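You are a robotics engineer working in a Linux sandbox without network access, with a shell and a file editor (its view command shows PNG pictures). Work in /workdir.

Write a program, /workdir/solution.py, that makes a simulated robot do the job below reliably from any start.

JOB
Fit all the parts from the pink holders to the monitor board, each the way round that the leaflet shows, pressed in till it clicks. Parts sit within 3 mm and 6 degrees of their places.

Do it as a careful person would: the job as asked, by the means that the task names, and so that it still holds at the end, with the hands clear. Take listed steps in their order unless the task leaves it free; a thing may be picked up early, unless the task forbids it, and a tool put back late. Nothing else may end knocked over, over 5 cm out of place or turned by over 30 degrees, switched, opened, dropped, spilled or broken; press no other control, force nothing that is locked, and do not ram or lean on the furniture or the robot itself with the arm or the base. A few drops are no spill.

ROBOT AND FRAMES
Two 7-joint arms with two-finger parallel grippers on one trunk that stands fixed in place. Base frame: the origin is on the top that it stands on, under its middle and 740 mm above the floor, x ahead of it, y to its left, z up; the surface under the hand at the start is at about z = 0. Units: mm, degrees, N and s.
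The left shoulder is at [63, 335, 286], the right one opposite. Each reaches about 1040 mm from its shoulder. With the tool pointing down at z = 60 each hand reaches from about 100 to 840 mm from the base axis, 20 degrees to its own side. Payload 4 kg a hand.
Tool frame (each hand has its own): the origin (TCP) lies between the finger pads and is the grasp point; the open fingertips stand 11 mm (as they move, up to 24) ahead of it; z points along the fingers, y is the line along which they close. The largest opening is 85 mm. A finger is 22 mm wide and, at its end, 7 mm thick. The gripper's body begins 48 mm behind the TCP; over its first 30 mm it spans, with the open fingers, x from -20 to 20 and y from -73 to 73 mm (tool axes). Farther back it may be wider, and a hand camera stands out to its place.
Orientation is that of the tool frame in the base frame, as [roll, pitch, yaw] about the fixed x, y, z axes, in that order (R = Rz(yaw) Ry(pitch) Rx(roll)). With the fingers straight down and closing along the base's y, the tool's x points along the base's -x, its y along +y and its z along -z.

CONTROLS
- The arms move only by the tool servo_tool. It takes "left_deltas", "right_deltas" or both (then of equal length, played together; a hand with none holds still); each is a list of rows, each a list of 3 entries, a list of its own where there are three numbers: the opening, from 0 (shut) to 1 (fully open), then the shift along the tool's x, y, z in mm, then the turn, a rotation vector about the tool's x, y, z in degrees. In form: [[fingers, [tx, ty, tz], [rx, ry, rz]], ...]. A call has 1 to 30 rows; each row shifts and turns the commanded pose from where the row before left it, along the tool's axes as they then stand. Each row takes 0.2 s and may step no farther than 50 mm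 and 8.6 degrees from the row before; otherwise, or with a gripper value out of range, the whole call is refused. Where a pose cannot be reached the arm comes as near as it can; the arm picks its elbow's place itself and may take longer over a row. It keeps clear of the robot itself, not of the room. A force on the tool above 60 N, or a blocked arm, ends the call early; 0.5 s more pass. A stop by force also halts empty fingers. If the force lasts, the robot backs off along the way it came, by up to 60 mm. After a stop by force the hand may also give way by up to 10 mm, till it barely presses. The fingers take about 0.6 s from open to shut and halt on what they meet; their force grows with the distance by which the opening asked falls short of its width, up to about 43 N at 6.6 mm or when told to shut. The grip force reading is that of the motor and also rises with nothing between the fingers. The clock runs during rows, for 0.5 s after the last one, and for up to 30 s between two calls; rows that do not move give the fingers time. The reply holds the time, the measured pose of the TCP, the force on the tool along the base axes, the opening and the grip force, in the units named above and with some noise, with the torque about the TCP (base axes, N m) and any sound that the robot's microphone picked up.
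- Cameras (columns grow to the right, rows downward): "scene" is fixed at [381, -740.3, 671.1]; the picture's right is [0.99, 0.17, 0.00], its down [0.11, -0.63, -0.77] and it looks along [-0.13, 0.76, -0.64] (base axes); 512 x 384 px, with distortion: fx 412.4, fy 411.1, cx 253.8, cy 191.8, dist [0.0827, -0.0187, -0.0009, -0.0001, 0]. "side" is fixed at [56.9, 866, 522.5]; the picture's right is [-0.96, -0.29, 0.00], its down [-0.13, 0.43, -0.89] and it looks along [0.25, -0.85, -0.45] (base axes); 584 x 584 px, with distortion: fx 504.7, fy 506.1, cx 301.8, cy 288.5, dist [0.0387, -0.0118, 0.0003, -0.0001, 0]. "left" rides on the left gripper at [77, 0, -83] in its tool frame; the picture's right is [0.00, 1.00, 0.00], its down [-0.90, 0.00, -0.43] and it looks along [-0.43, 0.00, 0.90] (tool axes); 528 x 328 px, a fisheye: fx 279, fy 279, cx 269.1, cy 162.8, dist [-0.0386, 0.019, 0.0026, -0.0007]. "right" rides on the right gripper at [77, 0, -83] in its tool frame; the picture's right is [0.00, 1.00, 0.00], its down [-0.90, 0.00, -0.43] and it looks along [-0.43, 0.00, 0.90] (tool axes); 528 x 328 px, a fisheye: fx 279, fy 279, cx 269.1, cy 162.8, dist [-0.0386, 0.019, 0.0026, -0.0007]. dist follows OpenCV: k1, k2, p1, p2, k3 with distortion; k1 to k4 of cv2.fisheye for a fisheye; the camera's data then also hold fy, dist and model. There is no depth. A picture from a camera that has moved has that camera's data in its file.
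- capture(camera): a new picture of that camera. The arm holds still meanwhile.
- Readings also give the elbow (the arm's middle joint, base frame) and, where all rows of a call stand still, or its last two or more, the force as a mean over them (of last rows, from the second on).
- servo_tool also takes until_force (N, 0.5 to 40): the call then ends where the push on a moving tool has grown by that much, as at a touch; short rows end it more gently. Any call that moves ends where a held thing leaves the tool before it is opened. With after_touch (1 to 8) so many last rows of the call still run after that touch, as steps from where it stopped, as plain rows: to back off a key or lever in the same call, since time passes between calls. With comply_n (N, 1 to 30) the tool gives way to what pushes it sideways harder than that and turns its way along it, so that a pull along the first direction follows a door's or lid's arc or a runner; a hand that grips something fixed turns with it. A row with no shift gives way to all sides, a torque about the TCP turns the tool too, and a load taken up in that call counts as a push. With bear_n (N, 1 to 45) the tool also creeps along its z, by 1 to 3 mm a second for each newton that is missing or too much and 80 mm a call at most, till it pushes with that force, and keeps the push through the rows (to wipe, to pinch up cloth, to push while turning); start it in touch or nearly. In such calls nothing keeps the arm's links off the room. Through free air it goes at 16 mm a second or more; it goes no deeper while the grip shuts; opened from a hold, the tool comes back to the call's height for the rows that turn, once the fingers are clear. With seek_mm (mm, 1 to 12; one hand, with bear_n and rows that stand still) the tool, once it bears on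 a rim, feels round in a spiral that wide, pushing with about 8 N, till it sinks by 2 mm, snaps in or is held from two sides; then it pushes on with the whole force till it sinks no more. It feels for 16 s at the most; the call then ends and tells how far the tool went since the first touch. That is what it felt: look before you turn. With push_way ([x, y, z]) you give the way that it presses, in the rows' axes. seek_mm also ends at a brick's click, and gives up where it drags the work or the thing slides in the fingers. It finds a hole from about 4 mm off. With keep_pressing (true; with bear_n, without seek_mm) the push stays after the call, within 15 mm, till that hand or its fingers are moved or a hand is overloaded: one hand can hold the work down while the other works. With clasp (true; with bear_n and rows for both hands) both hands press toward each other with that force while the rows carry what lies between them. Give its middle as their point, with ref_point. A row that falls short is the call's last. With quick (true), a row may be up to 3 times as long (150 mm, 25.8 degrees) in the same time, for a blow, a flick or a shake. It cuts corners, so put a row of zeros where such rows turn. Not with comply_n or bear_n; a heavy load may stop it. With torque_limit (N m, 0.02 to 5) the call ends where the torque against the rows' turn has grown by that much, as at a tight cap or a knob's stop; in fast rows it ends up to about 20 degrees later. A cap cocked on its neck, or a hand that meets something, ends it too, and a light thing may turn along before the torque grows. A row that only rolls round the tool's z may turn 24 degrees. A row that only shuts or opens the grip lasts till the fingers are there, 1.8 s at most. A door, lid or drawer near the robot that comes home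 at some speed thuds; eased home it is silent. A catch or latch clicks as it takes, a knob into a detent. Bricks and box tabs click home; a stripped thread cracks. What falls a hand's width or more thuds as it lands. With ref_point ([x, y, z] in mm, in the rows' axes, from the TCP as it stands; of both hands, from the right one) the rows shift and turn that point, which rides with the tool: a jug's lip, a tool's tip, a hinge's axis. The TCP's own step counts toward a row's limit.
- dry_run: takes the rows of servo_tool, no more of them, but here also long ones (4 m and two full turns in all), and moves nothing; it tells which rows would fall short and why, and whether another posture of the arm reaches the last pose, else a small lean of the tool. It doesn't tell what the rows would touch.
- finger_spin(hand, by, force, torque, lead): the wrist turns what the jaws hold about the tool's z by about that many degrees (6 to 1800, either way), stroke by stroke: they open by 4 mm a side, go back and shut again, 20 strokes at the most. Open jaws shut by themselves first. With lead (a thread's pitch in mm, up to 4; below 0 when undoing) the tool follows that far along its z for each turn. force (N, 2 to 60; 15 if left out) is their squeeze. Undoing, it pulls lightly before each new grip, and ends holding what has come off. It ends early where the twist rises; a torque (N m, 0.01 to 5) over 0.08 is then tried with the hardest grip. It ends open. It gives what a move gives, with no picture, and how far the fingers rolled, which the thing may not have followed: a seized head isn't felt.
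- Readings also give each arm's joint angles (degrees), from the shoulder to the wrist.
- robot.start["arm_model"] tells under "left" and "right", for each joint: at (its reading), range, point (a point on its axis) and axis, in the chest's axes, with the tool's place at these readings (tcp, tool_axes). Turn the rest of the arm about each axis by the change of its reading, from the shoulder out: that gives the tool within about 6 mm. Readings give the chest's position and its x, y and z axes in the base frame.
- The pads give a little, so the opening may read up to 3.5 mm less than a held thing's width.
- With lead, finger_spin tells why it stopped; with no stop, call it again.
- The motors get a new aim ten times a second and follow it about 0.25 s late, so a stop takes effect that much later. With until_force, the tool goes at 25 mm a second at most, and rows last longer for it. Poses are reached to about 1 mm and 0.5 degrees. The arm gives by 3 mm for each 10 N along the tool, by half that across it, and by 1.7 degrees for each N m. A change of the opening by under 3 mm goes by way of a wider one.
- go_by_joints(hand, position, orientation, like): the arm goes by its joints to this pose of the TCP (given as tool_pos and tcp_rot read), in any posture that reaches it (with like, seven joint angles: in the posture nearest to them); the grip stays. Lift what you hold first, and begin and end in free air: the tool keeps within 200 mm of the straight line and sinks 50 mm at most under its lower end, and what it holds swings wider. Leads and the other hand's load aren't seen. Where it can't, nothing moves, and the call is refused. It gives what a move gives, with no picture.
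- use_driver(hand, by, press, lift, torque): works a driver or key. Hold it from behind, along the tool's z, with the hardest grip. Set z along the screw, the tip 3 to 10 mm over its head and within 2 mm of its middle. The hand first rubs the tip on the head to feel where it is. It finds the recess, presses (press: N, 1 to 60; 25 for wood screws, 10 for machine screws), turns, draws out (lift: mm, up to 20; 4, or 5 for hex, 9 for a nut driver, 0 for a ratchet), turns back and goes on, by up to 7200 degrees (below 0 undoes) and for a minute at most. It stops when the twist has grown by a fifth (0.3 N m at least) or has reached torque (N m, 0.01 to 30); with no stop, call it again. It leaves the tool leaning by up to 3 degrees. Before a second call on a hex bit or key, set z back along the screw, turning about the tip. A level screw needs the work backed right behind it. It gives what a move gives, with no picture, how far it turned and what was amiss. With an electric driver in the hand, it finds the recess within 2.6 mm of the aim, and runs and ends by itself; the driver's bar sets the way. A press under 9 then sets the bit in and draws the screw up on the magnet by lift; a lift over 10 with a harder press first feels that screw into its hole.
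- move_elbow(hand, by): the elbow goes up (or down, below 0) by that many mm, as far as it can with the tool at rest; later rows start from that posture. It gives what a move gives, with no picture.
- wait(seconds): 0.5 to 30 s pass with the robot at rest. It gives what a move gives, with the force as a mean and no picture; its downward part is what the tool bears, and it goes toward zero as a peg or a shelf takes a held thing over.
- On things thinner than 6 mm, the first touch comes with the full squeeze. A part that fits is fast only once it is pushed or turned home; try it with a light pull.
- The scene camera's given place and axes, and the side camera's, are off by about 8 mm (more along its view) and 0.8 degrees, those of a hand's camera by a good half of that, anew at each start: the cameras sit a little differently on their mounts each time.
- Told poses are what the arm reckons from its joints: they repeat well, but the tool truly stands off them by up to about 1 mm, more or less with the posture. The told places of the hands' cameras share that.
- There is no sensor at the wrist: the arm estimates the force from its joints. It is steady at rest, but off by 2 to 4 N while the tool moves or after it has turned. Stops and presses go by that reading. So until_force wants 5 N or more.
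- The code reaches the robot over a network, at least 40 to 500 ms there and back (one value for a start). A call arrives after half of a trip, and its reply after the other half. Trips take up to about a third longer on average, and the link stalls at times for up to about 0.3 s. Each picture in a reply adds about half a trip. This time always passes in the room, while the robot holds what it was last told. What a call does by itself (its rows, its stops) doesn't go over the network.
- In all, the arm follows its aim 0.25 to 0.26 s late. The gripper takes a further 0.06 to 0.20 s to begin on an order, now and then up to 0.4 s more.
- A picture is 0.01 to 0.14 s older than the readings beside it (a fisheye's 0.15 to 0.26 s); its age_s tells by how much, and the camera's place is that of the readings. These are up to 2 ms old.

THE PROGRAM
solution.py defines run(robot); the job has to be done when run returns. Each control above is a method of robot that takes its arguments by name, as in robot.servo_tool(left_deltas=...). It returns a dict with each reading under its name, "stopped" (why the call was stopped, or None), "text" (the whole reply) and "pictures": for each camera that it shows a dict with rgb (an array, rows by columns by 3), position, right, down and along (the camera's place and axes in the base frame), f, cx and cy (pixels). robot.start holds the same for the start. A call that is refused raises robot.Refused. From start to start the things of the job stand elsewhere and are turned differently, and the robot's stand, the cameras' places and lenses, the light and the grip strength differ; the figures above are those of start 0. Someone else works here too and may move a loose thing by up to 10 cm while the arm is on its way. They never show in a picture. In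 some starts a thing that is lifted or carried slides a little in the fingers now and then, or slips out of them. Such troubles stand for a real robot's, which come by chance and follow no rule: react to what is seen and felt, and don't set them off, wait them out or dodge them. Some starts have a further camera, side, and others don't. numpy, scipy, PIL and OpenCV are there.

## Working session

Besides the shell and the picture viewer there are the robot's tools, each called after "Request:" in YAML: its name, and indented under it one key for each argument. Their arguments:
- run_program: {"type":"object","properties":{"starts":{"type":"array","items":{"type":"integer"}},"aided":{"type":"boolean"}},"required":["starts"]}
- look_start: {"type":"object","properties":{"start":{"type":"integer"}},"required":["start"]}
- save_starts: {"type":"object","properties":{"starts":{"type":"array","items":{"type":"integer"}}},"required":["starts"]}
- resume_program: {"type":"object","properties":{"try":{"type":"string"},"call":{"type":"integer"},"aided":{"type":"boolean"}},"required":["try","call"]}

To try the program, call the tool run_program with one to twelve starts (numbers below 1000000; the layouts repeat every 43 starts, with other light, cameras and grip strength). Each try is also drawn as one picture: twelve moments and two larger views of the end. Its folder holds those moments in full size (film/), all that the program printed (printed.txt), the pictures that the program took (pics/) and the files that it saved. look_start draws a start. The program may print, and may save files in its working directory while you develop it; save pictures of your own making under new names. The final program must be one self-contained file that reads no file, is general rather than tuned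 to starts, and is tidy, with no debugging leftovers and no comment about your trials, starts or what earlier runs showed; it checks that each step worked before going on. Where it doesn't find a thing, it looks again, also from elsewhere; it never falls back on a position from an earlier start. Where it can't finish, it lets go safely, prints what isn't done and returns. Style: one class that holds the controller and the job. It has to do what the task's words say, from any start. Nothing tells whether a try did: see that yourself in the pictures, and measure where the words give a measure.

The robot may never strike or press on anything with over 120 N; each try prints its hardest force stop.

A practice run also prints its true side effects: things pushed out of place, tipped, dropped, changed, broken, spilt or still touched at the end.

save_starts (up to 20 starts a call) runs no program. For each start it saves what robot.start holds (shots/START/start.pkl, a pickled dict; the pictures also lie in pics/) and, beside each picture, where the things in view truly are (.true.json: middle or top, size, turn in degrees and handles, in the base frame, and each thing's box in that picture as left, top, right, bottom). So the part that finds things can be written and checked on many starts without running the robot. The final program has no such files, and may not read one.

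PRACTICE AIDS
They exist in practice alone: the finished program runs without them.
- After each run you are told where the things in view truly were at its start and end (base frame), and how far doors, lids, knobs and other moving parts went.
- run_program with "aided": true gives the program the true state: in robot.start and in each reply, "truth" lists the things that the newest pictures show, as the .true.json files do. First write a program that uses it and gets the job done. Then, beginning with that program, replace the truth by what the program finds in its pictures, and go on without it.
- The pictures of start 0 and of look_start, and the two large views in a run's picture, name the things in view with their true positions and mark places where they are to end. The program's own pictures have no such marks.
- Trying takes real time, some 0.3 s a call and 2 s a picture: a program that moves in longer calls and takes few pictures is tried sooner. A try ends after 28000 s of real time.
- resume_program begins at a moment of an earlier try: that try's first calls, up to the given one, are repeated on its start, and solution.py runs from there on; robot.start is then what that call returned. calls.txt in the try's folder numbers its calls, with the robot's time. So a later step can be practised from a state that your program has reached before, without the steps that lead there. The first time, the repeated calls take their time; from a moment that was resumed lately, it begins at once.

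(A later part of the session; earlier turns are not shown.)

```bash
cd /workdir; cat src/d_vision.py src/e_survey.py
```

```text
# ---------------------------------------------------------------- pictures

def project(view, points):
    local = (points - view.pose[:3, 3]) @ view.pose[:3, :3]
    radius = np.hypot(local[..., 0], local[..., 1]) + 1e-9
    angle = np.arctan2(radius, local[..., 2])
    bent = angle * np.polyval([*view.dist[::-1], 1], angle * angle)
    return local[..., :2] * (bent / radius)[..., None] * view.focal + view.centre


def rays_of(view, pixels):
    offset = (pixels - view.centre) / view.focal
    bent = np.linalg.norm(offset, axis=-1, keepdims=True) + 1e-9
    angle = bent
    for _ in range(4):
        angle = bent / np.polyval([*view.dist[::-1], 1], angle * angle)
    return np.concatenate([offset / bent * np.sin(angle), np.cos(angle)], -1) @ view.pose[:3, :3].T


def sample(image, pixels, order=cv2.INTER_LINEAR):
    """The image's values at a 2D array of pixel positions; zero outside."""
    return cv2.remap(image, pixels.astype(np.float32), None, order)


def first_met(view, rays, things):
    """How far each ray goes till it meets the camera's own fingers or a (shape, pose) thing, and what material."""
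    nearest, material = np.full(len(rays), np.inf), np.zeros(len(rays), int)
    for shape, place in [view.fingers, *things]:
        eye, local = apply(inverse(place), view.pose[:3, 3]), rays @ place[:3, :3]
        passing = np.linalg.norm(np.cross(local, shape.centre - eye), axis=1)
        chosen = np.flatnonzero(passing < np.linalg.norm(shape.size) / 2)
        if len(chosen):
            distance, face = cast(shape, eye, local[chosen])
            nearer = distance < nearest[chosen]
            nearest[chosen[nearer]], material[chosen[nearer]] = distance[nearer], shape.material[face[nearer] // 3]
    return nearest, material


def colour_bins(rgb):
    """Sorts colours by brightness and by two colour differences, most finely near grey."""
    root = np.sqrt(np.clip(rgb, 0, 290) + 6)
    level = root.mean(-1)
    tint = np.clip(24 + 7.5 * np.arcsinh(np.diff(root) / level[..., None] / 0.15), 0, 47).astype(int)
    return (level.astype(int) * 48 + tint[..., 0]) * 48 + tint[..., 1]


@lru_cache(None)
def densities():
    """For each material, how likely each colour bin is under the room's light and shade."""
    random, count, rows = np.random.default_rng(0), 60000, []
    for colour, darkest, gloss in MATERIALS.values():
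        lit = colour * random.uniform(darkest, 1.25, (count, 1)) * random.normal(1, 0.02 + gloss / 800, (count, 3))
        bins = colour_bins(lit + random.exponential(1, (count, 1)) * gloss + random.normal(0, 2, (count, 3)))
        counts = np.bincount(bins, minlength=18 * 48 * 48).reshape(18, 48, 48)
        rows.append(ndimage.gaussian_filter(counts / count, 0.7).ravel())
    return np.array(rows, np.float32)


def belief(own, other):
    """From -1 (surely the other density's colour) to 1 (surely its own)."""
    return (own - other) / (own + other + 2e-5)


def table_colour(rgb):
    """The colour of the lit table in a picture, or None where too little of it shows."""
    pixels = rgb[::3, ::3].reshape(-1, 3).astype(float) + 1
    red, blue = pixels[:, 0] / pixels[:, 1], pixels[:, 2] / pixels[:, 1]
    pixels = pixels[(red > 0.62) & (red < 0.92) & (blue > 1.02) & (blue < 1.3) & (pixels[:, 1] > 55)]
    if len(pixels) < 500:
        return None
    return np.median(pixels / pixels[:, 1:2], 0) * np.percentile(pixels[:, 1], 70)


# ---------------------------------------------------------------- fitting a model's edges

LEVEL = 5, 5, 0.01, 0.01, 0.01, 10


def find_edges(view, shape, place, reach, things=(), step=1.5):
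    """Looks across each visible edge of the placed shape, up to reach pixels, for the edge in the picture.

    Gives the edges' points, their offsets in pixels, the offsets' change per mm of shift, and their strengths.
    """
    eye = view.pose[:3, 3]
    local_eye = apply(inverse(place), eye)
    points, along = outline(shape, local_eye, step)
    points, along = apply(place, points), along @ place[:3, :3].T
    pixels = project(view, points)
    tangent = project(view, points + 0.1 * along) - pixels
    across = unit(tangent[:, ::-1] * [1, -1])
    distance = np.linalg.norm(points - eye, axis=1)
    rays = rays_of(view, pixels[:, None] + np.array([-2.2, -0.4, 0.4, 2.2])[:, None] * across[:, None]).reshape(-1, 3)
    face = cast(shape, local_eye, rays @ place[:3, :3])[1].reshape(-1, 4)
    material = np.where(face < 0, -1, shape.material[face // 3])
    keep = cast(shape, local_eye, unit(points - eye) @ place[:3, :3])[0] > distance - 0.08
    crease = (face[:, 1] % 3 != face[:, 2] % 3) & (face[:, 0] == face[:, 1]) & (face[:, 2] == face[:, 3])
    keep &= (material[:, 1] != material[:, 2]) | crease
    keep &= first_met(view, rays, things)[0].reshape(-1, 4).min(1) > distance - 2
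    keep &= np.linalg.norm(tangent, axis=1) * distance > 0.03 * view.focal[0]
    keep &= (pixels > 6).all(1) & (pixels < np.array(view.rgb.shape[1::-1]) - 7).all(1)
    points, pixels, across, material = points[keep], pixels[keep], across[keep], material[keep]
    if not len(points):
        return points, np.zeros(0), points, np.zeros(0)
    steps = np.arange(-reach - 0.75, reach + 0.76, 0.25)
    profile = sample(view.smooth, pixels[:, None] + steps[:, None] * across[:, None], cv2.INTER_CUBIC)
    change = profile[:, 4:] - profile[:, :-4]
    strength = np.linalg.norm(change, axis=2)
    colours = np.sqrt([colour for colour, _, _ in MATERIALS.values()])
    expected = unit(colours[material[:, 2]] - colours[material[:, 1]])
    known = (material[:, 1:3] >= 0).all(1) & (material[:, 1] != material[:, 2])
    known &= (material[:, 1:3] != NAMES.index('silver')).all(1)
    strength *= np.where(known[:, None], np.clip((unit(change) * expected[:, None]).sum(2) + 0.5, 0.1, 1), 1)
    steps, rows = steps[2:-2], np.arange(len(points))
    peaks = (strength[:, 1:-1] >= strength[:, :-2]) & (strength[:, 1:-1] >= strength[:, 2:])
    best = 1 + (strength[:, 1:-1] * peaks * (1 - 0.5 * (steps[1:-1] / reach) ** 2)).argmax(1)
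    before, peak, after = (strength[rows, best + k] for k in (-1, 0, 1))
    offset = steps[best] + 0.125 * np.clip((before - after) / (before - 2 * peak + after - 1e-9), -1, 1)
    slope = np.stack([((project(view, points + 0.1 * axis) - pixels) * across).sum(1) * 10 for axis in np.eye(3)], 1)
    return points, offset, slope, np.clip(peak * peaks[rows, best - 1] / 0.7 - 0.2, 0, 1)


def robust_solve(matrix, wanted, weight, scale, spread, so_far):
    """Least squares that shrugs off rows beyond the scale; so_far + result is held near zero by the spread."""
    result, prior = np.zeros(len(spread)), 1 / np.asarray(spread, float) ** 2
    for _ in range(8):
        weighted = matrix.T * weight / (1 + ((matrix @ result - wanted) / scale) ** 2)
        result = np.linalg.solve(weighted @ matrix + np.diag(prior), weighted @ wanted - prior * so_far)
    return result


def twist_rows(points, slope, pivot):
    """How the offsets change with a shift and with a turn about the pivot."""
    return np.c_[slope, np.radians(np.cross(points - pivot, slope))]


def twisted(place, twist, pivot):
    return pose(pivot + twist[:3], twist[3:6]) @ pose(-pivot) @ place


def fit_edges(views, shape, place, spread=(5, 5, 5, 10, 10, 10), reaches=(2.5, 2, 1.5), things=(), step=1.5):
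    """Refines a pose, and tells what share of the model's edges then lies on edges of the pictures.

    The spread says how far the pose may shift along and turn about the base axes. With several views each
    may be a little out of place, as the arm's true pose depends on its posture.
    """
    spread = np.r_[spread, np.full(3 * len(views), 0.25 if len(views) > 1 else 1e-3)]
    total, share = np.zeros(len(spread)), 0.0
    for reach in reaches:
        pivot, rows, wanted, weight = apply(place, shape.centre), [], [], []
        for index, view in enumerate(views):
            own = slice(6 + 3 * index, 9 + 3 * index)
            points, offset, slope, strength = find_edges(view, shape, pose(total[own]) @ place, reach, things, step)
            rows.append(np.c_[twist_rows(points, slope, pivot), np.zeros((len(points), 3 * len(views)))])
            rows[-1][:, own] = slope
            wanted.append(offset)
            weight.append(strength)
        rows, wanted, weight = np.vstack(rows), np.concatenate(wanted), np.concatenate(weight)
        change = robust_solve(rows, wanted, weight, reach / 3, spread, total)
        total += change
        place = twisted(place, change, pivot)
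        share = (weight * np.exp(-((rows @ change - wanted) / 0.7) ** 2)).sum() / (len(weight) + 10)
    return place, share


# ---------------------------------------------------------------- searching for a part's pose

@lru_cache(None)
def surface(kind, step):
    """A part's surface points, and from which of 300 directions no other bit of the part hides each."""
    shape = model(kind)
    result = skin(shape, step * math.sqrt(shape.area) / 20)
    result.directions = sphere(300).astype(np.float32)
    rays = result.directions[:, None] + np.zeros_like(result.normals)
    rays += result.normals * np.maximum(0, 0.1 - (rays * result.normals).sum(2, keepdims=True))
    origins = (result.points + 0.05 * result.normals + np.zeros_like(rays)).reshape(-1, 3)
    result.shown = np.isinf(cast(shape, origins, rays.reshape(-1, 3))[0]).reshape(300, -1) * result.area
    return result


def beliefs(view, points, materials, things):
    """For a grid of points, the belief that each material shows there and not what is known to lie behind.

    Also tells which of the points the view can see.
    """
    offsets, pixels = points - view.pose[:3, 3], project(view, points)
    nearest, behind = (found.reshape(points.shape[:2]) for found in first_met(view, unit(offsets).reshape(-1, 3), things))
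    seen = sample(np.ones(view.rgb.shape[:2], np.float32), pixels) > 0.99
    seen &= ndimage.minimum_filter(nearest, 3) > np.linalg.norm(offsets, axis=2) - 3
    bins, density = colour_bins(sample(view.rgb, pixels, cv2.INTER_CUBIC)), densities()
    background = density[list({NAMES.index('table'), NAMES.index('pink')} - materials)].max(0)[bins]
    for shift in ((0, 0), (0, 2), (0, -2), (2, 0), (-2, 0)):
        background = np.maximum(background, density[np.roll(behind, shift, (0, 1)), bins])
    layers = np.zeros((len(NAMES), *bins.shape), np.float32)
    for index in materials:
        others = density[list(materials - {index})].sum(0)
        layers[index] = seen * belief(density[index][bins], np.maximum(background, 0.3 * others[bins]))
    return layers, seen


def make_patch(view, kind, place, things):
    """The beliefs in a part's materials over a square cut from a view, looking straight at a place."""
    shape, eye = model(kind), view.pose[:3, 3]
    along, scale = unit(place - eye), math.dist(place, eye) / view.focal[0]
    right = unit(np.cross(view.pose[:3, 1], along))
    axes = np.array([right, np.cross(along, right), along])
    half = int((np.linalg.norm(shape.size) / 2 + 16) / scale)
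    grid = np.dstack(np.meshgrid(*[np.arange(-half, half + 1)] * 2))
    layers, seen = beliefs(view, place + scale * grid @ axes[:2], set(shape.material), things)
    lens = np.array([[view.focal[0], 0, half], [0, view.focal[0], half], [0, 0, 1]])
    return SimpleNamespace(eye=eye, lens=lens @ np.c_[axes, -axes @ eye], layers=layers - np.float32(0.15) * seen)


def colour_scores(patches, kind, places, step):
    """For each pose, over how much of the part its colours agree with the patches, less where they don't."""
    shape, points = model(kind), surface(kind, step)
    corners = np.c_[points.points, np.ones(len(points.points))].T.astype(np.float32)
    shiny = points.material == NAMES.index('silver')
    score = np.zeros(len(places))
    for patch in patches:
        size = patch.layers.shape[1]
        toward = unit(np.einsum('ni,nij->nj', patch.eye - apply(places, shape.centre), places[:, :3, :3]))
        toward = toward.astype(np.float32)
        weight = np.maximum(0, toward @ points.normals.T) * points.shown[(toward @ points.directions.T).argmax(1)]
        weight[:, shiny] *= np.clip(2 * places[:, 2, :3] @ points.normals[shiny].T, 0.1, 1)
        u, v, depth = np.swapaxes((patch.lens @ places).astype(np.float32), 0, 1) @ corners
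        v = np.clip(v / depth, 0, size - 1) + (points.material * size).astype(np.float32)
        score += (weight * cv2.remap(patch.layers.reshape(-1, size), u / depth, v, cv2.INTER_LINEAR)).sum(1)
    return score / len(patches) / shape.area


def climb(score, places, pivot, spread, rounds, count=30):
    """Improves each pose by random trials that narrow round the best of them."""
    random = np.random.default_rng(0)
    for width in np.geomspace(1, 0.2, rounds):
        twists = random.normal(size=(len(places) * count, 6)) * spread * width
        twists[::count] = 0
        trials = np.repeat(places, count, 0)
        centres = apply(trials, pivot)
        trials[:, :3, :3] = Rotation.from_rotvec(twists[:, 3:], degrees=True).as_matrix() @ trials[:, :3, :3]
        trials[:, :3, 3] = centres + twists[:, :3] - trials[:, :3, :3] @ pivot
        scores = score(trials).reshape(-1, count)
        places = trials[np.arange(len(places)) * count + scores.argmax(1)]
    return places, scores.max(1)


def distinct(kind, places, scores, count):
    """The best few poses that look clearly different."""
    places, chosen = places[np.argsort(-scores)], []
    while len(places) and len(chosen) < count:
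        chosen.append(places[0])
        agreeing = (places[:, :3, :3] * places[0, :3, :3]).sum(1)
        along = 1 if kind in ROUND else np.abs(agreeing[:, 0]) if kind in EITHER_WAY else agreeing[:, 0]
        places = places[np.minimum(agreeing[:, 2], along) < 0.92]
    return np.array(chosen)


def turns_with(ups):
    """Orientations that point each of these directions of a part up, at every 15 degrees about the vertical."""
    angles = [(spin, -math.atan2(math.hypot(x, y), z), -math.atan2(y, x)) for x, y, z in ups for spin in np.arange(24) * np.pi / 12]
    turns = np.tile(np.eye(4), (len(angles), 1, 1))
    turns[:, :3, :3] = Rotation.from_euler('ZYZ', angles).as_matrix()
    return turns


@lru_cache(None)
def hull(kind):
    points = shell(SHAPES[kind], 6)
    return points[ConvexHull(points).vertices]


@lru_cache(None)
def resting_turns(kind):
    """The orientations in which a part can rest on a flat surface."""
    planes, centre, ups = ConvexHull(hull(kind)).equations, model(kind).centre, [np.array([0, 0, 1])]
    for normal, offset in zip(planes[:, :3], planes[:, 3]):
        foot = centre - (normal @ centre + offset) * normal
        if (planes @ [*foot, 1]).max() < 0.3 and (ups @ -normal).max() < 0.99:
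            ups.append(-normal)
    return turns_with(ups)


def lowest(kind, places):
    return (places[..., 2, :3] @ hull(kind).T).min(-1) + places[..., 2, 3]


def search_pose(views, kind, near, floors, things, leaning):
    """The part that best explains the views near a place, whichever way up; a good fit has a quality near 1.

    It rests at one of the heights given as floors or, where leaning is allowed, anyhow between them.
    """
    shape = model(kind)
    patches = [make_patch(view, kind, near, things) for view in views]

    def scorer(step, slack):
        def score(trials):
            low = lowest(kind, trials)
            astray = np.maximum(0, np.maximum(min(floors) - low, low - max(floors)) - slack)
            return colour_scores(patches, kind, trials, step) - 0.03 * astray
        return score

    coarse, fine = scorer(3.2, 4), scorer(1.2, 1)
    places = resting_turns(kind).copy()
    places[:, :2, 3] = near[:2] - places[:, :2, :3] @ shape.centre
    places[:, 2, 3] = -lowest(kind, places)
    shifts = np.array([pose(shift) for shift in itertools.product(*[np.linspace(-9, 9, 5)] * 2, floors)])
    scores = np.array([coarse(shift @ places) for shift in shifts])
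    places = distinct(kind, shifts[scores.argmax(0)] @ places, scores.max(0), 30)
    places, scores = climb(coarse, places, shape.centre, (2, 2, 0, 0, 0, 7), 4)
    places, scores = climb(fine, distinct(kind, places, scores, 10), shape.centre, (1, 1, 0, 0, 0, 4), 4)
    finalists = [(place, LEVEL, 0.06) for place in distinct(kind, places, scores, 5)]
    if leaning:
        centre, places = apply(places[scores.argmax()], shape.centre), turns_with(sphere(110))
        places[:, :3, 3] = centre - places[:, :3, :3] @ shape.centre
        places = np.vstack([distinct(kind, places, coarse(places), 30), [place for place, _, _ in finalists]])
        places, scores = climb(coarse, places, shape.centre, (2, 2, 2, 7, 7, 7), 6)
        places, scores = climb(fine, distinct(kind, places, scores, 6), shape.centre, (0.8, 0.8, 0.8, 4, 4, 4), 8)
        places = [*distinct(kind, places, scores, 4), finalists[0][0]]
        finalists += [(place, (5, 5, 5, 15, 15, 15), 0) for place in places]
    results = []
    for place, spread, bonus in finalists:
        place, share = fit_edges(views, shape, place, spread, things=things)
        results.append(SimpleNamespace(kind=kind, place=place, quality=fine(place[None])[0] + share + bonus, edges=share))
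    return max(results, key=lambda part: part.quality)


# ---------------------------------------------------------------- maps of the bench

MAP_CORNER, MAP_SIZE = np.array([-150, -750]), np.array([950, 1500])


def height_map(things):
    """The height of the highest thing over each square mm of the bench."""
    heights = np.zeros(MAP_SIZE, np.float32)
    for shape, place in things:
        for solid in shape.solids:
            corners = apply(place, list(itertools.product(*zip(*solid[1:3]))))[:, :2] - MAP_CORNER
            low, high = (np.clip(end, 0, MAP_SIZE).astype(int) for end in (corners.min(0), corners.max(0) + 1))
            area = heights[low[0]:high[0], low[1]:high[1]]
            cells = np.indices(area.shape).reshape(2, -1).T + low + MAP_CORNER + 0.5
            above = apply(inverse(place), np.c_[cells, np.full(len(cells), 2500)])
            depth = cast(body([solid]), above, np.broadcast_to(-place[2, :3], above.shape))[0]
            np.maximum(area, 2500 - depth.reshape(area.shape), out=area)
    return heights


def widened(heights, margin):
    return cv2.dilate(heights, cv2.getStructuringElement(cv2.MORPH_ELLIPSE, (2 * margin + 1,) * 2))


def height_at(heights, points):
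    cells = np.clip(points[..., :2] - MAP_CORNER, 0, MAP_SIZE - 1).astype(int)
    return heights[cells[..., 0], cells[..., 1]]


def bench_grid(step, height=0):
    """Points all over the bench; the height is a number or a map."""
    grid = np.dstack(np.meshgrid(np.arange(-20, 740, step), np.arange(-520, 600, step), indexing='ij')).astype(float)
    return np.dstack([grid, height_at(height, grid) if np.ndim(height) else np.full(grid.shape[:2], height)])


def sharpness(view, points):
    """How many pixels of a view fall on a square mm of the bench at these points."""
    offsets = view.pose[:3, 3] - points
    return view.focal.prod() * offsets[..., 2] / np.linalg.norm(offsets, axis=-1) ** 3


def mosaic(views, grid, materials, things):
    """For each material, the share of the views that show it at each point of the grid."""
    total, weight = np.zeros((len(NAMES), *grid.shape[:2]), np.float32), np.full(grid.shape[:2], 0.05)
    for view in views:
        near = np.abs(grid - view.pose[:3, 3]).max(2) < 1.1 * view.pose[2, 3] + 50
        area = np.ix_(near.any(1), near.any(0))
        if near.any():
            layers, seen = beliefs(view, grid[area], materials, things)
            detail = sharpness(view, grid[area]) * seen
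            weight[area] += detail
            for index in materials:
                total[index][area] += detail * np.maximum(layers[index], 0)
    return total / weight


def best_views(views, point, things, count=3):
    """The views that show a point in most detail."""
    def shows(view):
        offset, pixel = point - view.pose[:3, 3], project(view, point)
        return (offset @ view.pose[:3, 2] > 0 and (pixel > 12).all() and (pixel < np.array(view.rgb.shape[1::-1]) - 12).all()
                and first_met(view, unit(offset)[None], things)[0][0] > np.linalg.norm(offset) - 20)
    return sorted(filter(shows, views), key=lambda view: -sharpness(view, point))[:count]


# ---------------------------------------------------------------- finding things

def match_slab(layer, step, inside, ring):
    """The pose, facing the robot, at which a rectangle best covers a layer and a ring round it does not.

    Both are given as (x from, x to, y from, y to). Also gives the difference in cover, at best 1.
    """
    reach = int(math.hypot(max(np.abs(ring[:2])), max(np.abs(ring[2:]))) / step) + 1
    cells = np.dstack(np.meshgrid(*[np.arange(-reach, reach + 1) * step] * 2, indexing='ij'))
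    best = -1, None
    for yaw in np.arange(-135, -44, 1.5):
        x, y = np.moveaxis(cells @ yawed(yaw)[:2, :2], 2, 0)
        core, whole = (np.clip(np.minimum.reduce([x - a, b - x, y - c, d - y]) / step + 0.5, 0, 1)
                       for a, b, c, d in (inside, ring))
        kernel = core / core.sum() - (whole - core) / (whole - core).sum()
        scores = cv2.filter2D(layer, -1, kernel, borderType=cv2.BORDER_CONSTANT)
        if scores.max() > best[0]:
            best = scores.max(), yawed(yaw, bench_grid(step).reshape(-1, 3)[scores.argmax()])
    return best[1], best[0]


def find_board(views):
    """The board's pose to a few mm, or None."""
    green = NAMES.index('board')
    layer = mosaic(views, bench_grid(2.5, 15), {green}, [(model('stand'), np.eye(4))])[green]
    place, cover = match_slab(layer, 2.5, (-118, 118, -78, 78), (-138, 138, -98, 98))
    return place if cover > 0.3 else None


def find_holders(views, things):
    """The holders as (shape, pose) things; each is told from the other by its sockets."""
    pink, grid = NAMES.index('pink'), bench_grid(2.5, 5)
    layer, found = mosaic(views, grid, {pink}, things)[pink], []
    for _ in range(2):
        place, cover = match_slab(layer, 2.5, (-76, 76, -128, 128), (-90, 90, -142, 142))
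        if cover > 0.3:
            layer[(np.abs(apply(inverse(place), grid)[..., :2]) < (80, 132)).all(2)] = 0
            near = best_views(views, place[:3, 3], things)
            fits = [(model(kind), *fit_edges(near, model(kind), place, LEVEL, (4, 3, 2, 1.5), things, 3))
                    for kind in ('wide holder', 'short holder')]
            found.append(max(fits, key=lambda fit: fit[2])[:2])
    return found


def find_leaflet(views, board):
    """The pose of the leaflet's sheet, from the patch beyond the board where no view shows the bench."""
    table, pink, grid = NAMES.index('table'), NAMES.index('pink'), bench_grid(2.5)
    bare = np.zeros(grid.shape[:2])
    for view in views:
        seen = sum(mosaic([view], grid, {index}, [])[index] for index in (table, pink))
        bare = np.maximum(bare, cv2.blur(seen, (3, 3)))
    local = apply(inverse(board), grid)
    layer = np.where((local[..., 1] > 85) & (np.abs(local[..., 0]) < 440), 1 - np.minimum(bare, 1), 0.5)
    place, cover = match_slab(layer, 2.5, (-210, 210, 0, 100), (-235, 235, -25, 100))
    return place @ pose(turn=(LEAFLET_SLOPE, 0, 0)) if cover > 0.3 else None


def calibrate(views, board):
    """Corrects the places of one hand camera's views so that all show the same board.

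    Gives the correction, the board's pose, and how many views showed the board.
    """
    corners, mount = np.array([(x, y, 20) for x in (-80, 80) for y in (-55, 55)]), np.eye(4)
    for reaches in ((9, 7, 5, 3, 2, 1.5), (6, 4, 2, 1.5)):
        sightings = []
        for view in views:
            place, share = fit_edges([view], model('board'), board, (10, 10, 10, 1, 1, 3), reaches, step=2.5)
            if share > 0.38:
                weight = 200 / math.dist(view.pose[:3, 3], board[:3, 3])
                sightings.append((view.pose, apply(inverse(view.pose) @ place, corners), weight))

        def errors(x):
            wanted = apply(board @ yawed(x[8], (x[6], x[7], 0)), corners)
            return np.concatenate([x * np.r_[[0.05] * 3, [0.5] * 3, [0.02] * 3]] + [
                weight * (apply(eye @ pose(x[:3], x[3:6]), seen) - wanted).ravel() for eye, seen, weight in sightings])

        x = least_squares(errors, np.zeros(9), loss='cauchy').x
        mount, board = mount @ pose(x[:3], x[3:6]), board @ yawed(x[8], (x[6], x[7], 0))
        for view in views:
            view.pose = view.pose @ pose(x[:3], x[3:6])
    return mount, board, len(sightings)


def fit_part(views, kind, near, ground, things):
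    """The part of this kind near a point, on the ground's height map or leaning on the things round it."""
    radius = np.linalg.norm(model(kind).size) / 2 + 3
    around = height_at(ground, near + radius * np.linspace(0, 1, 12)[:, None, None] * sphere(100))
    levels, counts = np.unique(np.minimum(around, 37).round(1), return_counts=True)
    floors = list(levels[np.argsort(-counts)[:3]])
    floors += [level - PIN_LENGTH for level in floors if level in SOCKET_TOPS]
    crowded = any(math.dist(place[:2, 3], near[:2]) < radius + shape.size.max() / 2 < 100 for shape, place in things)
    return search_pose(views, kind, near, floors, things, crowded or len(levels) > 1)


def spot_part(views, kind, ground, things, tries=3):
    """Looks all over the views for a part that is not yet among the things; None where there is none."""
    shape, points = model(kind), surface(kind, 1.2)
    shares = np.bincount(points.material, points.area, len(NAMES)) / points.area.sum()
    grid = bench_grid(2.5, cv2.blur(widened(np.minimum(ground, 25), 8), (15, 15)) + min(shape.size) / 2 + 2)
    layers = mosaic(views, grid, set(shape.material), things)
    cells = math.sqrt(shape.area) / 2.5
    score = np.zeros(grid.shape[:2])
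    for index in set(shape.material):
        inner, outer = (cv2.GaussianBlur(layers[index], (0, 0), cells * width) for width in (0.3, 0.9))
        score += np.minimum(2 * (inner - outer), shares[index])
    best = None
    for _ in range(tries):
        near, peak = grid.reshape(-1, 3)[score.argmax()], score.max()
        score[np.linalg.norm(grid - near, axis=2) < 15 + shape.size.max() / 2] = 0
        chosen = best_views(views, near, things)
        if peak > 0.08 and chosen and (best is None or best.quality < 0.85):
            part = fit_part(chosen, kind, near, ground, things); part.peak = peak
            if part.quality > (best.quality if best else 0.2):
                best = part
    return best
```

```bash
cd /workdir; cat tools/dev.py; echo ------; cat tools/t_sv.py; echo ------; cat tools/t_cal.py; echo -----; cat tools/base.py
```

```text
import sys,glob,pickle,time; sys.path.insert(0,'/workdir/tools')
exec(''.join(open(f).read() for f in sorted(glob.glob('/workdir/src/[a-f]_*.py'))))
np.set_printoptions(precision=2,suppress=True,linewidth=170)
CALS=pickle.load(open('/workdir/tools/cals.pkl','rb'))
KIND={'cell sensing card':'card','display module':'display','purple controller module':'controller','silver knob':'knob','round black buzzer':'buzzer','red clock module':'clock','blue relay':'relay','red blade fuse':'red fuse','yellow blade fuse':'yellow fuse','orange terminal plug':'orange plug','green terminal plug':'green plug'}
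def toolpose(l,h):
    T=np.eye(4); T[:3,:3]=Rotation.from_euler('xyz',l[h+'_tcp_rot'],degrees=True).as_matrix(); T[:3,3]=l[h+'_tool_pos']; return T
def mkview(pic,l,cal,h=None,tc=None):
    T=np.eye(4); u,_,vt=np.linalg.svd(np.array([pic['right'],pic['down'],pic['along']]).T); T[:3,:3]=u@vt; T[:3,3]=pic['position']
    if h is None: h=min(SIDES,key=lambda h:np.linalg.norm(apply(toolpose(l,h),CAMERA)-T[:3,3]))
    t=table_colour(pic['rgb'])
    if t is None: t=tc
    gain=np.float32(np.array(MATERIALS['table'][0])/t); rgb=np.minimum(pic['rgb']*gain,255*gain.min())
    return SimpleNamespace(pose=T@pose(cal[:3],np.degrees(cal[3:])),rgb=rgb,smooth=np.sqrt(cv2.GaussianBlur(rgb,(0,0),0.5)+8),focal=np.array([pic['f'],pic['fy']]),centre=np.array([pic['cx'],pic['cy']]),dist=pic['dist'],fingers=(body(finger_solids(l[h+'_opening'])),toolpose(l,h)),table=t,hand=h)
def overlay(view,shape,place,size=320,half=None,text='',things=(),gain=1.0):
    eye=view.pose[:3,3]; X=apply(place,shape.centre); half=half or np.linalg.norm(shape.size)/2+4
    z=unit(X-eye); x=unit(np.cross(view.pose[:3,1],z)); y=np.cross(z,x); g=(np.arange(size)+.5)/size*2*half-half
    P=X+g[None,:,None]*x+g[:,None,None]*y
    im=np.clip(sample(view.rgb,project(view,P),cv2.INTER_CUBIC)*gain,0,255).astype(np.uint8)
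    le=apply(inverse(place),eye); pts,_=outline(shape,le,half/22); W=apply(place,pts); d=np.linalg.norm(W-eye,axis=1); r=unit(W-eye)
    ok=(cast(shape,le,r@place[:3,:3])[0]>d-.08)&(first_met(view,r,things)[0]>d-2)
    Q=eye+r*(np.linalg.norm(X-eye)/(r@z))[:,None]-X
    for q in Q[ok]:
        u,v=int((q@x+half)/2/half*size),int((q@y+half)/2/half*size)
        if 0<=u<size-1 and 0<=v<size-1: im[v:v+2,u:u+2]=(255,0,255)
    cv2.putText(im,text,(3,13),0,.42,(255,255,0),1)
    return im
def sheet(ims,cols,f='/workdir/view/m.png'):
    ims=list(ims)
    while len(ims)%cols: ims.append(ims[0]*0)
    cv2.imwrite(f,np.vstack([np.hstack(ims[i:i+cols]) for i in range(0,len(ims),cols)])[:,:,::-1])
def cases(runs):
    for r in runs:
        s=int(r.split('start')[1]); L=pickle.load(open(f'/workdir/runs/{r}/log.pkl','rb'))
        E=[e for e in L if e[0].startswith('close')]
        for i in range(0,len(E),3):
            t=E[i][2]['target']
            if t['name'] not in KIND: continue
            h='left' if t['centre'][1]>30 else 'right'
            now=[u for e in E[i:i+3] for u in e[2]['truth'] if u['name']==t['name'] and np.linalg.norm(np.array(u['centre'])-t['centre'])<20]
            if not now: continue
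            yield s,KIND[t['name']],now[0],[mkview(e[1],e[2],CALS[s,h],h) for e in E[i:i+3]],fixtures(L[-1][2])
def describe(kind,T):
    return apply(T,model(kind).centre),math.degrees(math.atan2(T[1,0],T[0,0])),math.degrees(math.acos(np.clip(T[2,2],-1,1)))

def fixtures(T):
    out={}
    B=[t for t in T if t['name']=='monitor main board'][0]
    for t in T:
        k={'monitor main board':'board','pink parts holder':'wide holder' if t['centre'][1]>B['centre'][1] else 'short holder'}.get(t['name'])
        if k and k not in out: out[k]=yawed(t['yaw'],np.array(t['centre'])*[1,1,0])
    return [(model(k),p) for k,p in out.items()]
def floors_at(things,c,r):
    g=np.dstack(np.meshgrid(*[np.arange(-r,r+1,2.)]*2)).reshape(-1,2); g=g[np.hypot(*g.T)<=r]+c[:2]
    H=np.zeros(len(g))
    for sh,p in things:
        H=np.maximum(H,100-cast(sh,apply(inverse(p),np.c_[g,np.full(len(g),100)]),np.tile(-p[2,:3],(len(g),1)))[0])
    return sorted(set(H.round(1)))
------
from dev import *
ORDER=['display','controller','clock','card','card','card','buzzer','relay','relay','green plug','orange plug','knob','red fuse','yellow fuse']
ims=[]
for s in map(int,sys.argv[1].split(',')):
    V,board,T=pickle.load(open(f'sv{s}.pkl','rb')); t0=time.time()
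    V=[v for i,v in enumerate(V) if i%9<5]
    things=[(model('stand'),np.eye(4)),(model('bench'),board),(model('board'),board)]
    lf=find_leaflet(V,board); things.append((model('leaflet'),lf)); t1=time.time()
    tl=[t for t in T if t['name']=='monitor board leaflet'][0]
    print(s,'leaflet',apply(lf@pose(turn=(-63,0,0)),[0,96.5,0])[:2]-tl['centre'][:2],math.degrees(math.atan2(lf[1,0],lf[0,0])),tl['yaw'],'%.1fs'%(t1-t0))
    H=find_holders(V,things); things+=H
    for sh,p in H:
        t=min([t for t in T if 'holder' in t['name']],key=lambda t:math.dist(t['centre'],p[:3,3]))
        print('  holder',len(sh.solids),p[:2,3]-t['centre'][:2],rotation_of(p)[2].round(1),t['yaw'],'%.1fs'%(time.time()-t1))
    t1=time.time(); ground=height_map(things); print('  map %.2f'%(time.time()-t1))
    for kind in ORDER:
        t1=time.time(); p=spot_part(V,kind,ground,things)
        if p is None: print('  ',kind,'NONE'); continue
        c,yaw,tilt=describe(kind,p.place); t=min([t for t in T if KIND.get(t['name'])==kind],key=lambda t:math.dist(t['centre'],c))
        print(f'   {kind:12s}',(c-t['centre']).round(1),'yaw %4.0f tilt %3.0f/%d'%((yaw-t['yaw']+180)%360-180,tilt,t['tilt']),'peak %.2f q %.2f e %.2f %.1fs'%(p.peak,p.quality,p.edges,time.time()-t1))
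        things.append((model(kind),p.place))
    im=cv2.applyColorMap(np.clip(height_map(things)*4,0,255).astype(np.uint8)[::-1,::-1],cv2.COLORMAP_TURBO); ims.append(cv2.resize(im,None,fx=.6,fy=.6)[:,:,::-1])
sheet(ims,2)
------
import dev
from dev import *
dev.POWER=float(sys.argv[2]); first=int(sys.argv[3]); E=[]
for r in sys.argv[1].split(','):
    s=int(r.split('start')[1]); L=pickle.load(open(f'/workdir/runs/{r}/log.pkl','rb')); T=L[-1][2]
    B=[t for t in T if t['name']=='monitor main board'][0]; V=[]
    for h,i in (('left',0),('right',9)):
        v=[mkview(e[1],e[2],np.zeros(6),h) for e in L[i:i+9]]; t0=time.time()
        b=find_board(v[:5]); t1=time.time()
        m,b2,q=calibrate(v[first:],b)
        for u in v[:first]: u.pose=u.pose@m
        print(s,h,(b2[:2,3]-B['centre'][:2]),rotation_of(b2)[2].round(2),q,m[:3,3],rotation_of(m),'old',CALS[s,h][:3],np.degrees(CALS[s,h][3:]),'%.1f'%(time.time()-t1))
        CALS[s,h]=np.r_[m[:3,3],np.radians(rotation_of(m))]
        V+=v
    pickle.dump((V,b2,T),open(f'/workdir/tools/sv{s}.pkl','wb'))
fits=pickle.load(open('fits.pkl','rb'))
for (s,kind,t,views,things),f in zip(cases(sys.argv[1].split(',')),fits):
    p,q=fit_edges(views,model(kind),f[3],(5,5,5,.01,.01,5),(3,2.5,2,1.5),things)
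    E.append((*(apply(p,model(kind).centre)-t['centre'])[:2],p[2,3]-f[3][2,3],views[0].hand=='left',s))
E=np.array(E)
for k in (0,1): print(k,'mean',E[E[:,3]==k,:3].mean(0),'sd',E[E[:,3]==k,:3].std(0))
print('rms',np.sqrt((E[:,:3]**2).mean(0)),'max',abs(E[:,:3]).max(0))
-----
import numpy as np, cv2, math, pickle, time, os
from scipy.spatial.transform import Rotation as Rot
np.set_printoptions(precision=2,suppress=True,linewidth=170)
DOWN=np.diag([-1.0,1.0,-1.0])
def rz(d): return Rot.from_euler('z',d,degrees=True).as_matrix()
def ry(d): return Rot.from_euler('y',d,degrees=True).as_matrix()
def rx(d): return Rot.from_euler('x',d,degrees=True).as_matrix()
CAM=np.array([77,0,-83.]); AX=np.array([-0.43,0,0.903])
SIGN={'left':np.array([-1,1,1,1,1,1,1]),'right':np.array([1,1,-1,1,-1,1,-1])}
LIM=np.array([[-175,175],[-126,126],[-175,175],[2,145],[-175,175],[-117,117],[-175,175]])
def zyz(M): return np.degrees(np.stack([np.arctan2(M[:,1,2],M[:,0,2]),np.arccos(np.clip(M[:,2,2],-1,1)),np.arctan2(M[:,2,1],-M[:,2,0])],1))
def postures(h,p,R):
    S=np.array([60,332*(1 if h=='left' else -1),285.7]); l1,l2,l3=420.8,314.4,309.5
    W=p-R[:,2]*l3; d=np.linalg.norm(W-S)
    if not 150<d<l1+l2-5: return np.zeros((0,7)),np.zeros(0)
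    n=(W-S)/d; a=(d*d+l1*l1-l2*l2)/(2*d); r=math.sqrt(l1*l1-a*a)
    up=np.array([0,0,1.])-n*n[2]; up/=np.linalg.norm(up); psi=np.arange(-90,91,5.)
    E=S+a*n+r*(np.cos(np.radians(psi))[:,None]*up+np.sin(np.radians(psi))[:,None]*np.cross(n,up))
    u=(E-S)/l1; f=(W-E)/l2; y=np.cross(u,f); y/=np.linalg.norm(y,axis=1)[:,None]
    R3=np.stack([np.cross(y,u),y,u],2); R4=np.stack([np.cross(y,f),y,f],2)
    q=np.c_[zyz(R3),np.degrees(np.arccos((u*f).sum(1))),zyz(R4.transpose(0,2,1)@R@np.diag([-1,-1,1.]))]
    q2=q.copy(); q2[:,[4,6]]+=180; q2[:,5]*=-1
    q3=q.copy(); q3[:,[0,2]]+=180; q3[:,1]*=-1
    q4=q2.copy(); q4[:,[0,2]]+=180; q4[:,1]*=-1
    q=(np.vstack([q,q2,q3,q4])*SIGN[h]+180)%360-180
    m=np.minimum(q-LIM[:,0],LIM[:,1]-q).min(1)
    cost=np.tile(psi,4)**2/900+np.maximum(0,25-m)**2/60+(q[:,0]/120)**2+(q[:,2]/120)**2+(q[:,4]/120)**2
    ok=m>3; o=np.argsort(cost[ok])
    return q[ok][o],cost[ok][o]
class Ctl:
    def __init__(s,robot):
        s.r=robot; s.last=robot.start; s.grip={'left':1.0,'right':1.0}; s.log=[]; s.cmd={h:s.pose(h) for h in s.grip}
    def pose(s,h):
        return np.array(s.last[h+'_tool_pos'],float), Rot.from_euler('xyz',s.last[h+'_tcp_rot'],degrees=True).as_matrix()
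    def rows(s,h,p,R,g,step=45,turn=8):
        p0,R0=s.cmd[h]; p=np.array(p,float)
        rv=Rot.from_matrix(R0.T@R).as_rotvec(degrees=True)
        n=max(1,math.ceil(np.linalg.norm(p-p0)/step),math.ceil(np.linalg.norm(rv)/turn))
        out=[]; Rc=R0
        for i in range(n):
            out.append([g,(Rc.T@(p-p0)/n).tolist(),(rv/n).tolist()])
            Rc=Rc@Rot.from_rotvec(rv/n,degrees=True).as_matrix()
        return out
    def servo(s,h,rows,**kw):
        s.last=s.r.servo_tool(**{h+'_deltas':rows},**kw)
        p,R=s.cmd[h]
        for g,t,r in rows: p=p+R@t; R=R@Rot.from_rotvec(r,degrees=True).as_matrix()
        s.cmd[h]=(p,R)
        if s.last['stopped'] or kw or np.linalg.norm(p-s.pose(h)[0])>4: s.cmd[h]=s.pose(h)
        return s.last
    def move(s,h,p,R=None,g=None,step=45,turn=8,**kw):
        if R is None: R=s.cmd[h][1]
        if g is not None: s.grip[h]=g
        rows=s.rows(h,p,R,s.grip[h],step,turn)
        if not kw: rows+=[[s.grip[h],[0,0,0],[0,0,0]]]*2
        for i in range(0,len(rows),30):
            s.servo(h,rows[i:i+30],**kw)
            if s.last['stopped']: print('STOP',s.last['stopped']); break
        return s.last
    def fingers(s,h,g):
        s.grip[h]=g; return s.servo(h,[[g,[0,0,0],[0,0,0]]]*3)
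    def go(s,h,p,R):
        p=np.array(p,float); q,c=postures(h,p,R)
        if not len(q): print('no posture',h,p); return False
        t=s.last['t']; q0=np.array(s.last[h+'_joint angles'])
        try: s.last=s.r.go_by_joints(hand=h,position=p.tolist(),orientation=Rot.from_matrix(R).as_euler('xyz',degrees=True).tolist(),like=q[0].tolist())
        except s.r.Refused as e: print('REFUSED',h,p,q[0],e); return False
        print('go',h,p,'dq',np.abs(q[0]-q0).max().round(),'dt',round(s.last['t']-t,1),'err',(s.pose(h)[0]-p),'q',q[0].round(),(np.array(s.last[h+'_joint angles'])-q[0]).round(),s.last['stopped'])
        s.cmd[h]=(p,R); return True
    def snap(s,h,name):
        s.last=s.r.wait(seconds=0.5)
        r=s.r.capture(camera=h)
        pic=r['pictures'][h]
        s.log.append((name,pic,{k:v for k,v in s.last.items() if k!='pictures'}|{'truth':r.get('truth')}))
        return pic
    def save(s): pickle.dump(s.log,open('log.pkl','wb'))
    def show(s,h,tag=''):
        l=s.last; print(tag,l['t'],l[h+'_tool_pos'],l[h+'_tcp_rot'],'F',l[h+'_ft_force'],'open',l[h+'_opening'],l[h+'_grasp_force'],l['stopped'],{k:v for k,v in l.items() if not k.startswith(('left','right','chest')) and k not in('t','text','stopped','truth','pictures')})
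_out=open('out.txt','w')
_print=print
def print(*a): _print(*a,file=_out,flush=True)
def tip(w): return 11+math.sqrt(57.5**2-(w/2-5.7)**2)-44
```

```bash
cd /workdir; echo -----; cat solution.py | head -250
```

```text
-----
import numpy as np, cv2, math, pickle, time, os
from scipy.spatial.transform import Rotation as Rot
np.set_printoptions(precision=2,suppress=True,linewidth=170)
DOWN=np.diag([-1.0,1.0,-1.0])
def rz(d): return Rot.from_euler('z',d,degrees=True).as_matrix()
def ry(d): return Rot.from_euler('y',d,degrees=True).as_matrix()
def rx(d): return Rot.from_euler('x',d,degrees=True).as_matrix()
CAM=np.array([77,0,-83.]); AX=np.array([-0.43,0,0.903])
SIGN={'left':np.array([-1,1,1,1,1,1,1]),'right':np.array([1,1,-1,1,-1,1,-1])}
LIM=np.array([[-175,175],[-126,126],[-175,175],[2,145],[-175,175],[-117,117],[-175,175]])
def zyz(M): return np.degrees(np.stack([np.arctan2(M[:,1,2],M[:,0,2]),np.arccos(np.clip(M[:,2,2],-1,1)),np.arctan2(M[:,2,1],-M[:,2,0])],1))
def postures(h,p,R):
    S=np.array([60,332*(1 if h=='left' else -1),285.7]); l1,l2,l3=420.8,314.4,309.5
    W=p-R[:,2]*l3; d=np.linalg.norm(W-S)
    if not 150<d<l1+l2-5: return np.zeros((0,7)),np.zeros(0)
    n=(W-S)/d; a=(d*d+l1*l1-l2*l2)/(2*d); r=math.sqrt(l1*l1-a*a)
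    up=np.array([0,0,1.])-n*n[2]; up/=np.linalg.norm(up); psi=np.arange(-90,91,5.)
    E=S+a*n+r*(np.cos(np.radians(psi))[:,None]*up+np.sin(np.radians(psi))[:,None]*np.cross(n,up))
    u=(E-S)/l1; f=(W-E)/l2; y=np.cross(u,f); y/=np.linalg.norm(y,axis=1)[:,None]
    R3=np.stack([np.cross(y,u),y,u],2); R4=np.stack([np.cross(y,f),y,f],2)
    q=np.c_[zyz(R3),np.degrees(np.arccos((u*f).sum(1))),zyz(R4.transpose(0,2,1)@R@np.diag([-1,-1,1.]))]
    q2=q.copy(); q2[:,[4,6]]+=180; q2[:,5]*=-1
    q3=q.copy(); q3[:,[0,2]]+=180; q3[:,1]*=-1
    q4=q2.copy(); q4[:,[0,2]]+=180; q4[:,1]*=-1
    q=(np.vstack([q,q2,q3,q4])*SIGN[h]+180)%360-180
    m=np.minimum(q-LIM[:,0],LIM[:,1]-q).min(1)
    cost=np.tile(psi,4)**2/900+np.maximum(0,25-m)**2/60+(q[:,0]/120)**2+(q[:,2]/120)**2+(q[:,4]/120)**2
    ok=m>3; o=np.argsort(cost[ok])
    return q[ok][o],cost[ok][o]
class Ctl:
    def __init__(s,robot):
        s.r=robot; s.last=robot.start; s.grip={'left':1.0,'right':1.0}; s.log=[]; s.cmd={h:s.pose(h) for h in s.grip}
    def pose(s,h):
        return np.array(s.last[h+'_tool_pos'],float), Rot.from_euler('xyz',s.last[h+'_tcp_rot'],degrees=True).as_matrix()
    def rows(s,h,p,R,g,step=45,turn=8):
        p0,R0=s.cmd[h]; p=np.array(p,float)
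        rv=Rot.from_matrix(R0.T@R).as_rotvec(degrees=True)
        n=max(1,math.ceil(np.linalg.norm(p-p0)/step),math.ceil(np.linalg.norm(rv)/turn))
        out=[]; Rc=R0
        for i in range(n):
            out.append([g,(Rc.T@(p-p0)/n).tolist(),(rv/n).tolist()])
            Rc=Rc@Rot.from_rotvec(rv/n,degrees=True).as_matrix()
        return out
    def servo(s,h,rows,**kw):
        s.last=s.r.servo_tool(**{h+'_deltas':rows},**kw)
        p,R=s.cmd[h]
        for g,t,r in rows: p=p+R@t; R=R@Rot.from_rotvec(r,degrees=True).as_matrix()
        s.cmd[h]=(p,R)
        if s.last['stopped'] or kw or np.linalg.norm(p-s.pose(h)[0])>4: s.cmd[h]=s.pose(h)
        return s.last
    def move(s,h,p,R=None,g=None,step=45,turn=8,**kw):
        if R is None: R=s.cmd[h][1]
        if g is not None: s.grip[h]=g
        rows=s.rows(h,p,R,s.grip[h],step,turn)
        if not kw: rows+=[[s.grip[h],[0,0,0],[0,0,0]]]*2
        for i in range(0,len(rows),30):
            s.servo(h,rows[i:i+30],**kw)
            if s.last['stopped']: print('STOP',s.last['stopped']); break
        return s.last
    def fingers(s,h,g):
        s.grip[h]=g; return s.servo(h,[[g,[0,0,0],[0,0,0]]]*3)
    def go(s,h,p,R):
        p=np.array(p,float); q,c=postures(h,p,R)
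        if not len(q): print('no posture',h,p); return False
        t=s.last['t']; q0=np.array(s.last[h+'_joint angles'])
        try: s.last=s.r.go_by_joints(hand=h,position=p.tolist(),orientation=Rot.from_matrix(R).as_euler('xyz',degrees=True).tolist(),like=q[0].tolist())
        except s.r.Refused as e: print('REFUSED',h,p,q[0],e); return False
        print('go',h,p,'dq',np.abs(q[0]-q0).max().round(),'dt',round(s.last['t']-t,1),'err',(s.pose(h)[0]-p),'q',q[0].round(),(np.array(s.last[h+'_joint angles'])-q[0]).round(),s.last['stopped'])
        s.cmd[h]=(p,R); return True
    def snap(s,h,name):
        s.last=s.r.wait(seconds=0.5)
        r=s.r.capture(camera=h)
        pic=r['pictures'][h]
        s.log.append((name,pic,{k:v for k,v in s.last.items() if k!='pictures'}|{'truth':r.get('truth')}))
        return pic
    def save(s): pickle.dump(s.log,open('log.pkl','wb'))
    def show(s,h,tag=''):
        l=s.last; print(tag,l['t'],l[h+'_tool_pos'],l[h+'_tcp_rot'],'F',l[h+'_ft_force'],'open',l[h+'_opening'],l[h+'_grasp_force'],l['stopped'],{k:v for k,v in l.items() if not k.startswith(('left','right','chest')) and k not in('t','text','stopped','truth','pictures')})
_out=open('out.txt','w')
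_print=print
def print(*a): _print(*a,file=_out,flush=True)
def tip(w): return 11+math.sqrt(57.5**2-(w/2-5.7)**2)-44
def run(robot):
    c=Ctl(robot); T={}
    def note(tr):
        for t in tr or []:
            if 'tilt' in t: T[(t['name'],tuple(np.round(np.array(t['centre'])/8)))]=t
    note(robot.start['truth'])
    def snap(h,name):
        c.snap(h,name); note(c.log[-1][2]['truth'])
    side={'left':1,'right':-1}
    park={h:([250,430*s,300],rz(-90*s)@DOWN) for h,s in side.items()}
    for h in park: c.go(h,*park[h])
    for h,s in side.items():
        for x,y,z,yaw in ((230,400,260,-90),(450,390,300,-90),(380,230,240,-90),(220,170,240,-90),(330,40,240,-90)):
            c.go(h,[x,y*s+30,z],rz(yaw*s)@DOWN); snap(h,'survey')
        B=np.array([t for t in T.values() if 'main board' in t['name']][0]['centre'])
        for yaw,pitch,d in ((-90,0,230),(-170,10,190),(-20,-20,200),(-90,-25,185)):
            R=rz(yaw*s)@ry(-pitch)@DOWN
            c.go(h,B-R@(CAM+AX*d),R); snap(h,'board')
        c.move(h,c.cmd[h][0]+[0,0,100]); c.go(h,*park[h])
    parts=[t for t in T.values() if not t['name'].startswith('monitor') and 'holder' not in t['name']]
    for h,s in side.items():
        for t in sorted(parts,key=lambda t:t['centre'][0]):
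            P=np.array(t['centre'])
            if (P[1]>30)!=(h=='left'): continue
            best=None
            for yaw in range(0,360,15):
                R=rz(yaw)@DOWN; x,y=R[:,0],R[:,1]
                ps=[np.r_[P[:2],0]+x*a+y*b+[0,0,175]-R@CAM for a,b in ((20,-105),(100,0),(20,105))]
                cost=sum(min(list(postures(h,p,R)[1])+[99]) for p in ps)+abs((yaw+90*s+180)%360-180)/90
                for p in ps:
                    for q in (p+x*90,p+y*70,p-y*70):
                        cost+=max(0,q[0]-B[0]-195)*(abs(q[1]-B[1])<310 or q[1]-B[1]<-450)+max(0,q[0]-690)+max(0,110-np.hypot(*q[:2]))+max(0,90-np.hypot(q[0]-60,abs(q[1])-332))
                if best is None or cost<best[0]: best=(cost,R,ps)
            print(t['name'],best[0])
            if best[0]>40: continue
            _,R,ps=best
            if not c.go(h,ps[0]+[0,0,110],R): continue
            for p in ps:
                c.move(h,p,R); snap(h,'close '+t['name']); c.log[-1][2]['target']=t
            c.move(h,ps[-1]+[0,0,110],R)
        c.go(h,*park[h])
    c.log.append(('all',None,list(T.values())))
    c.save()
```

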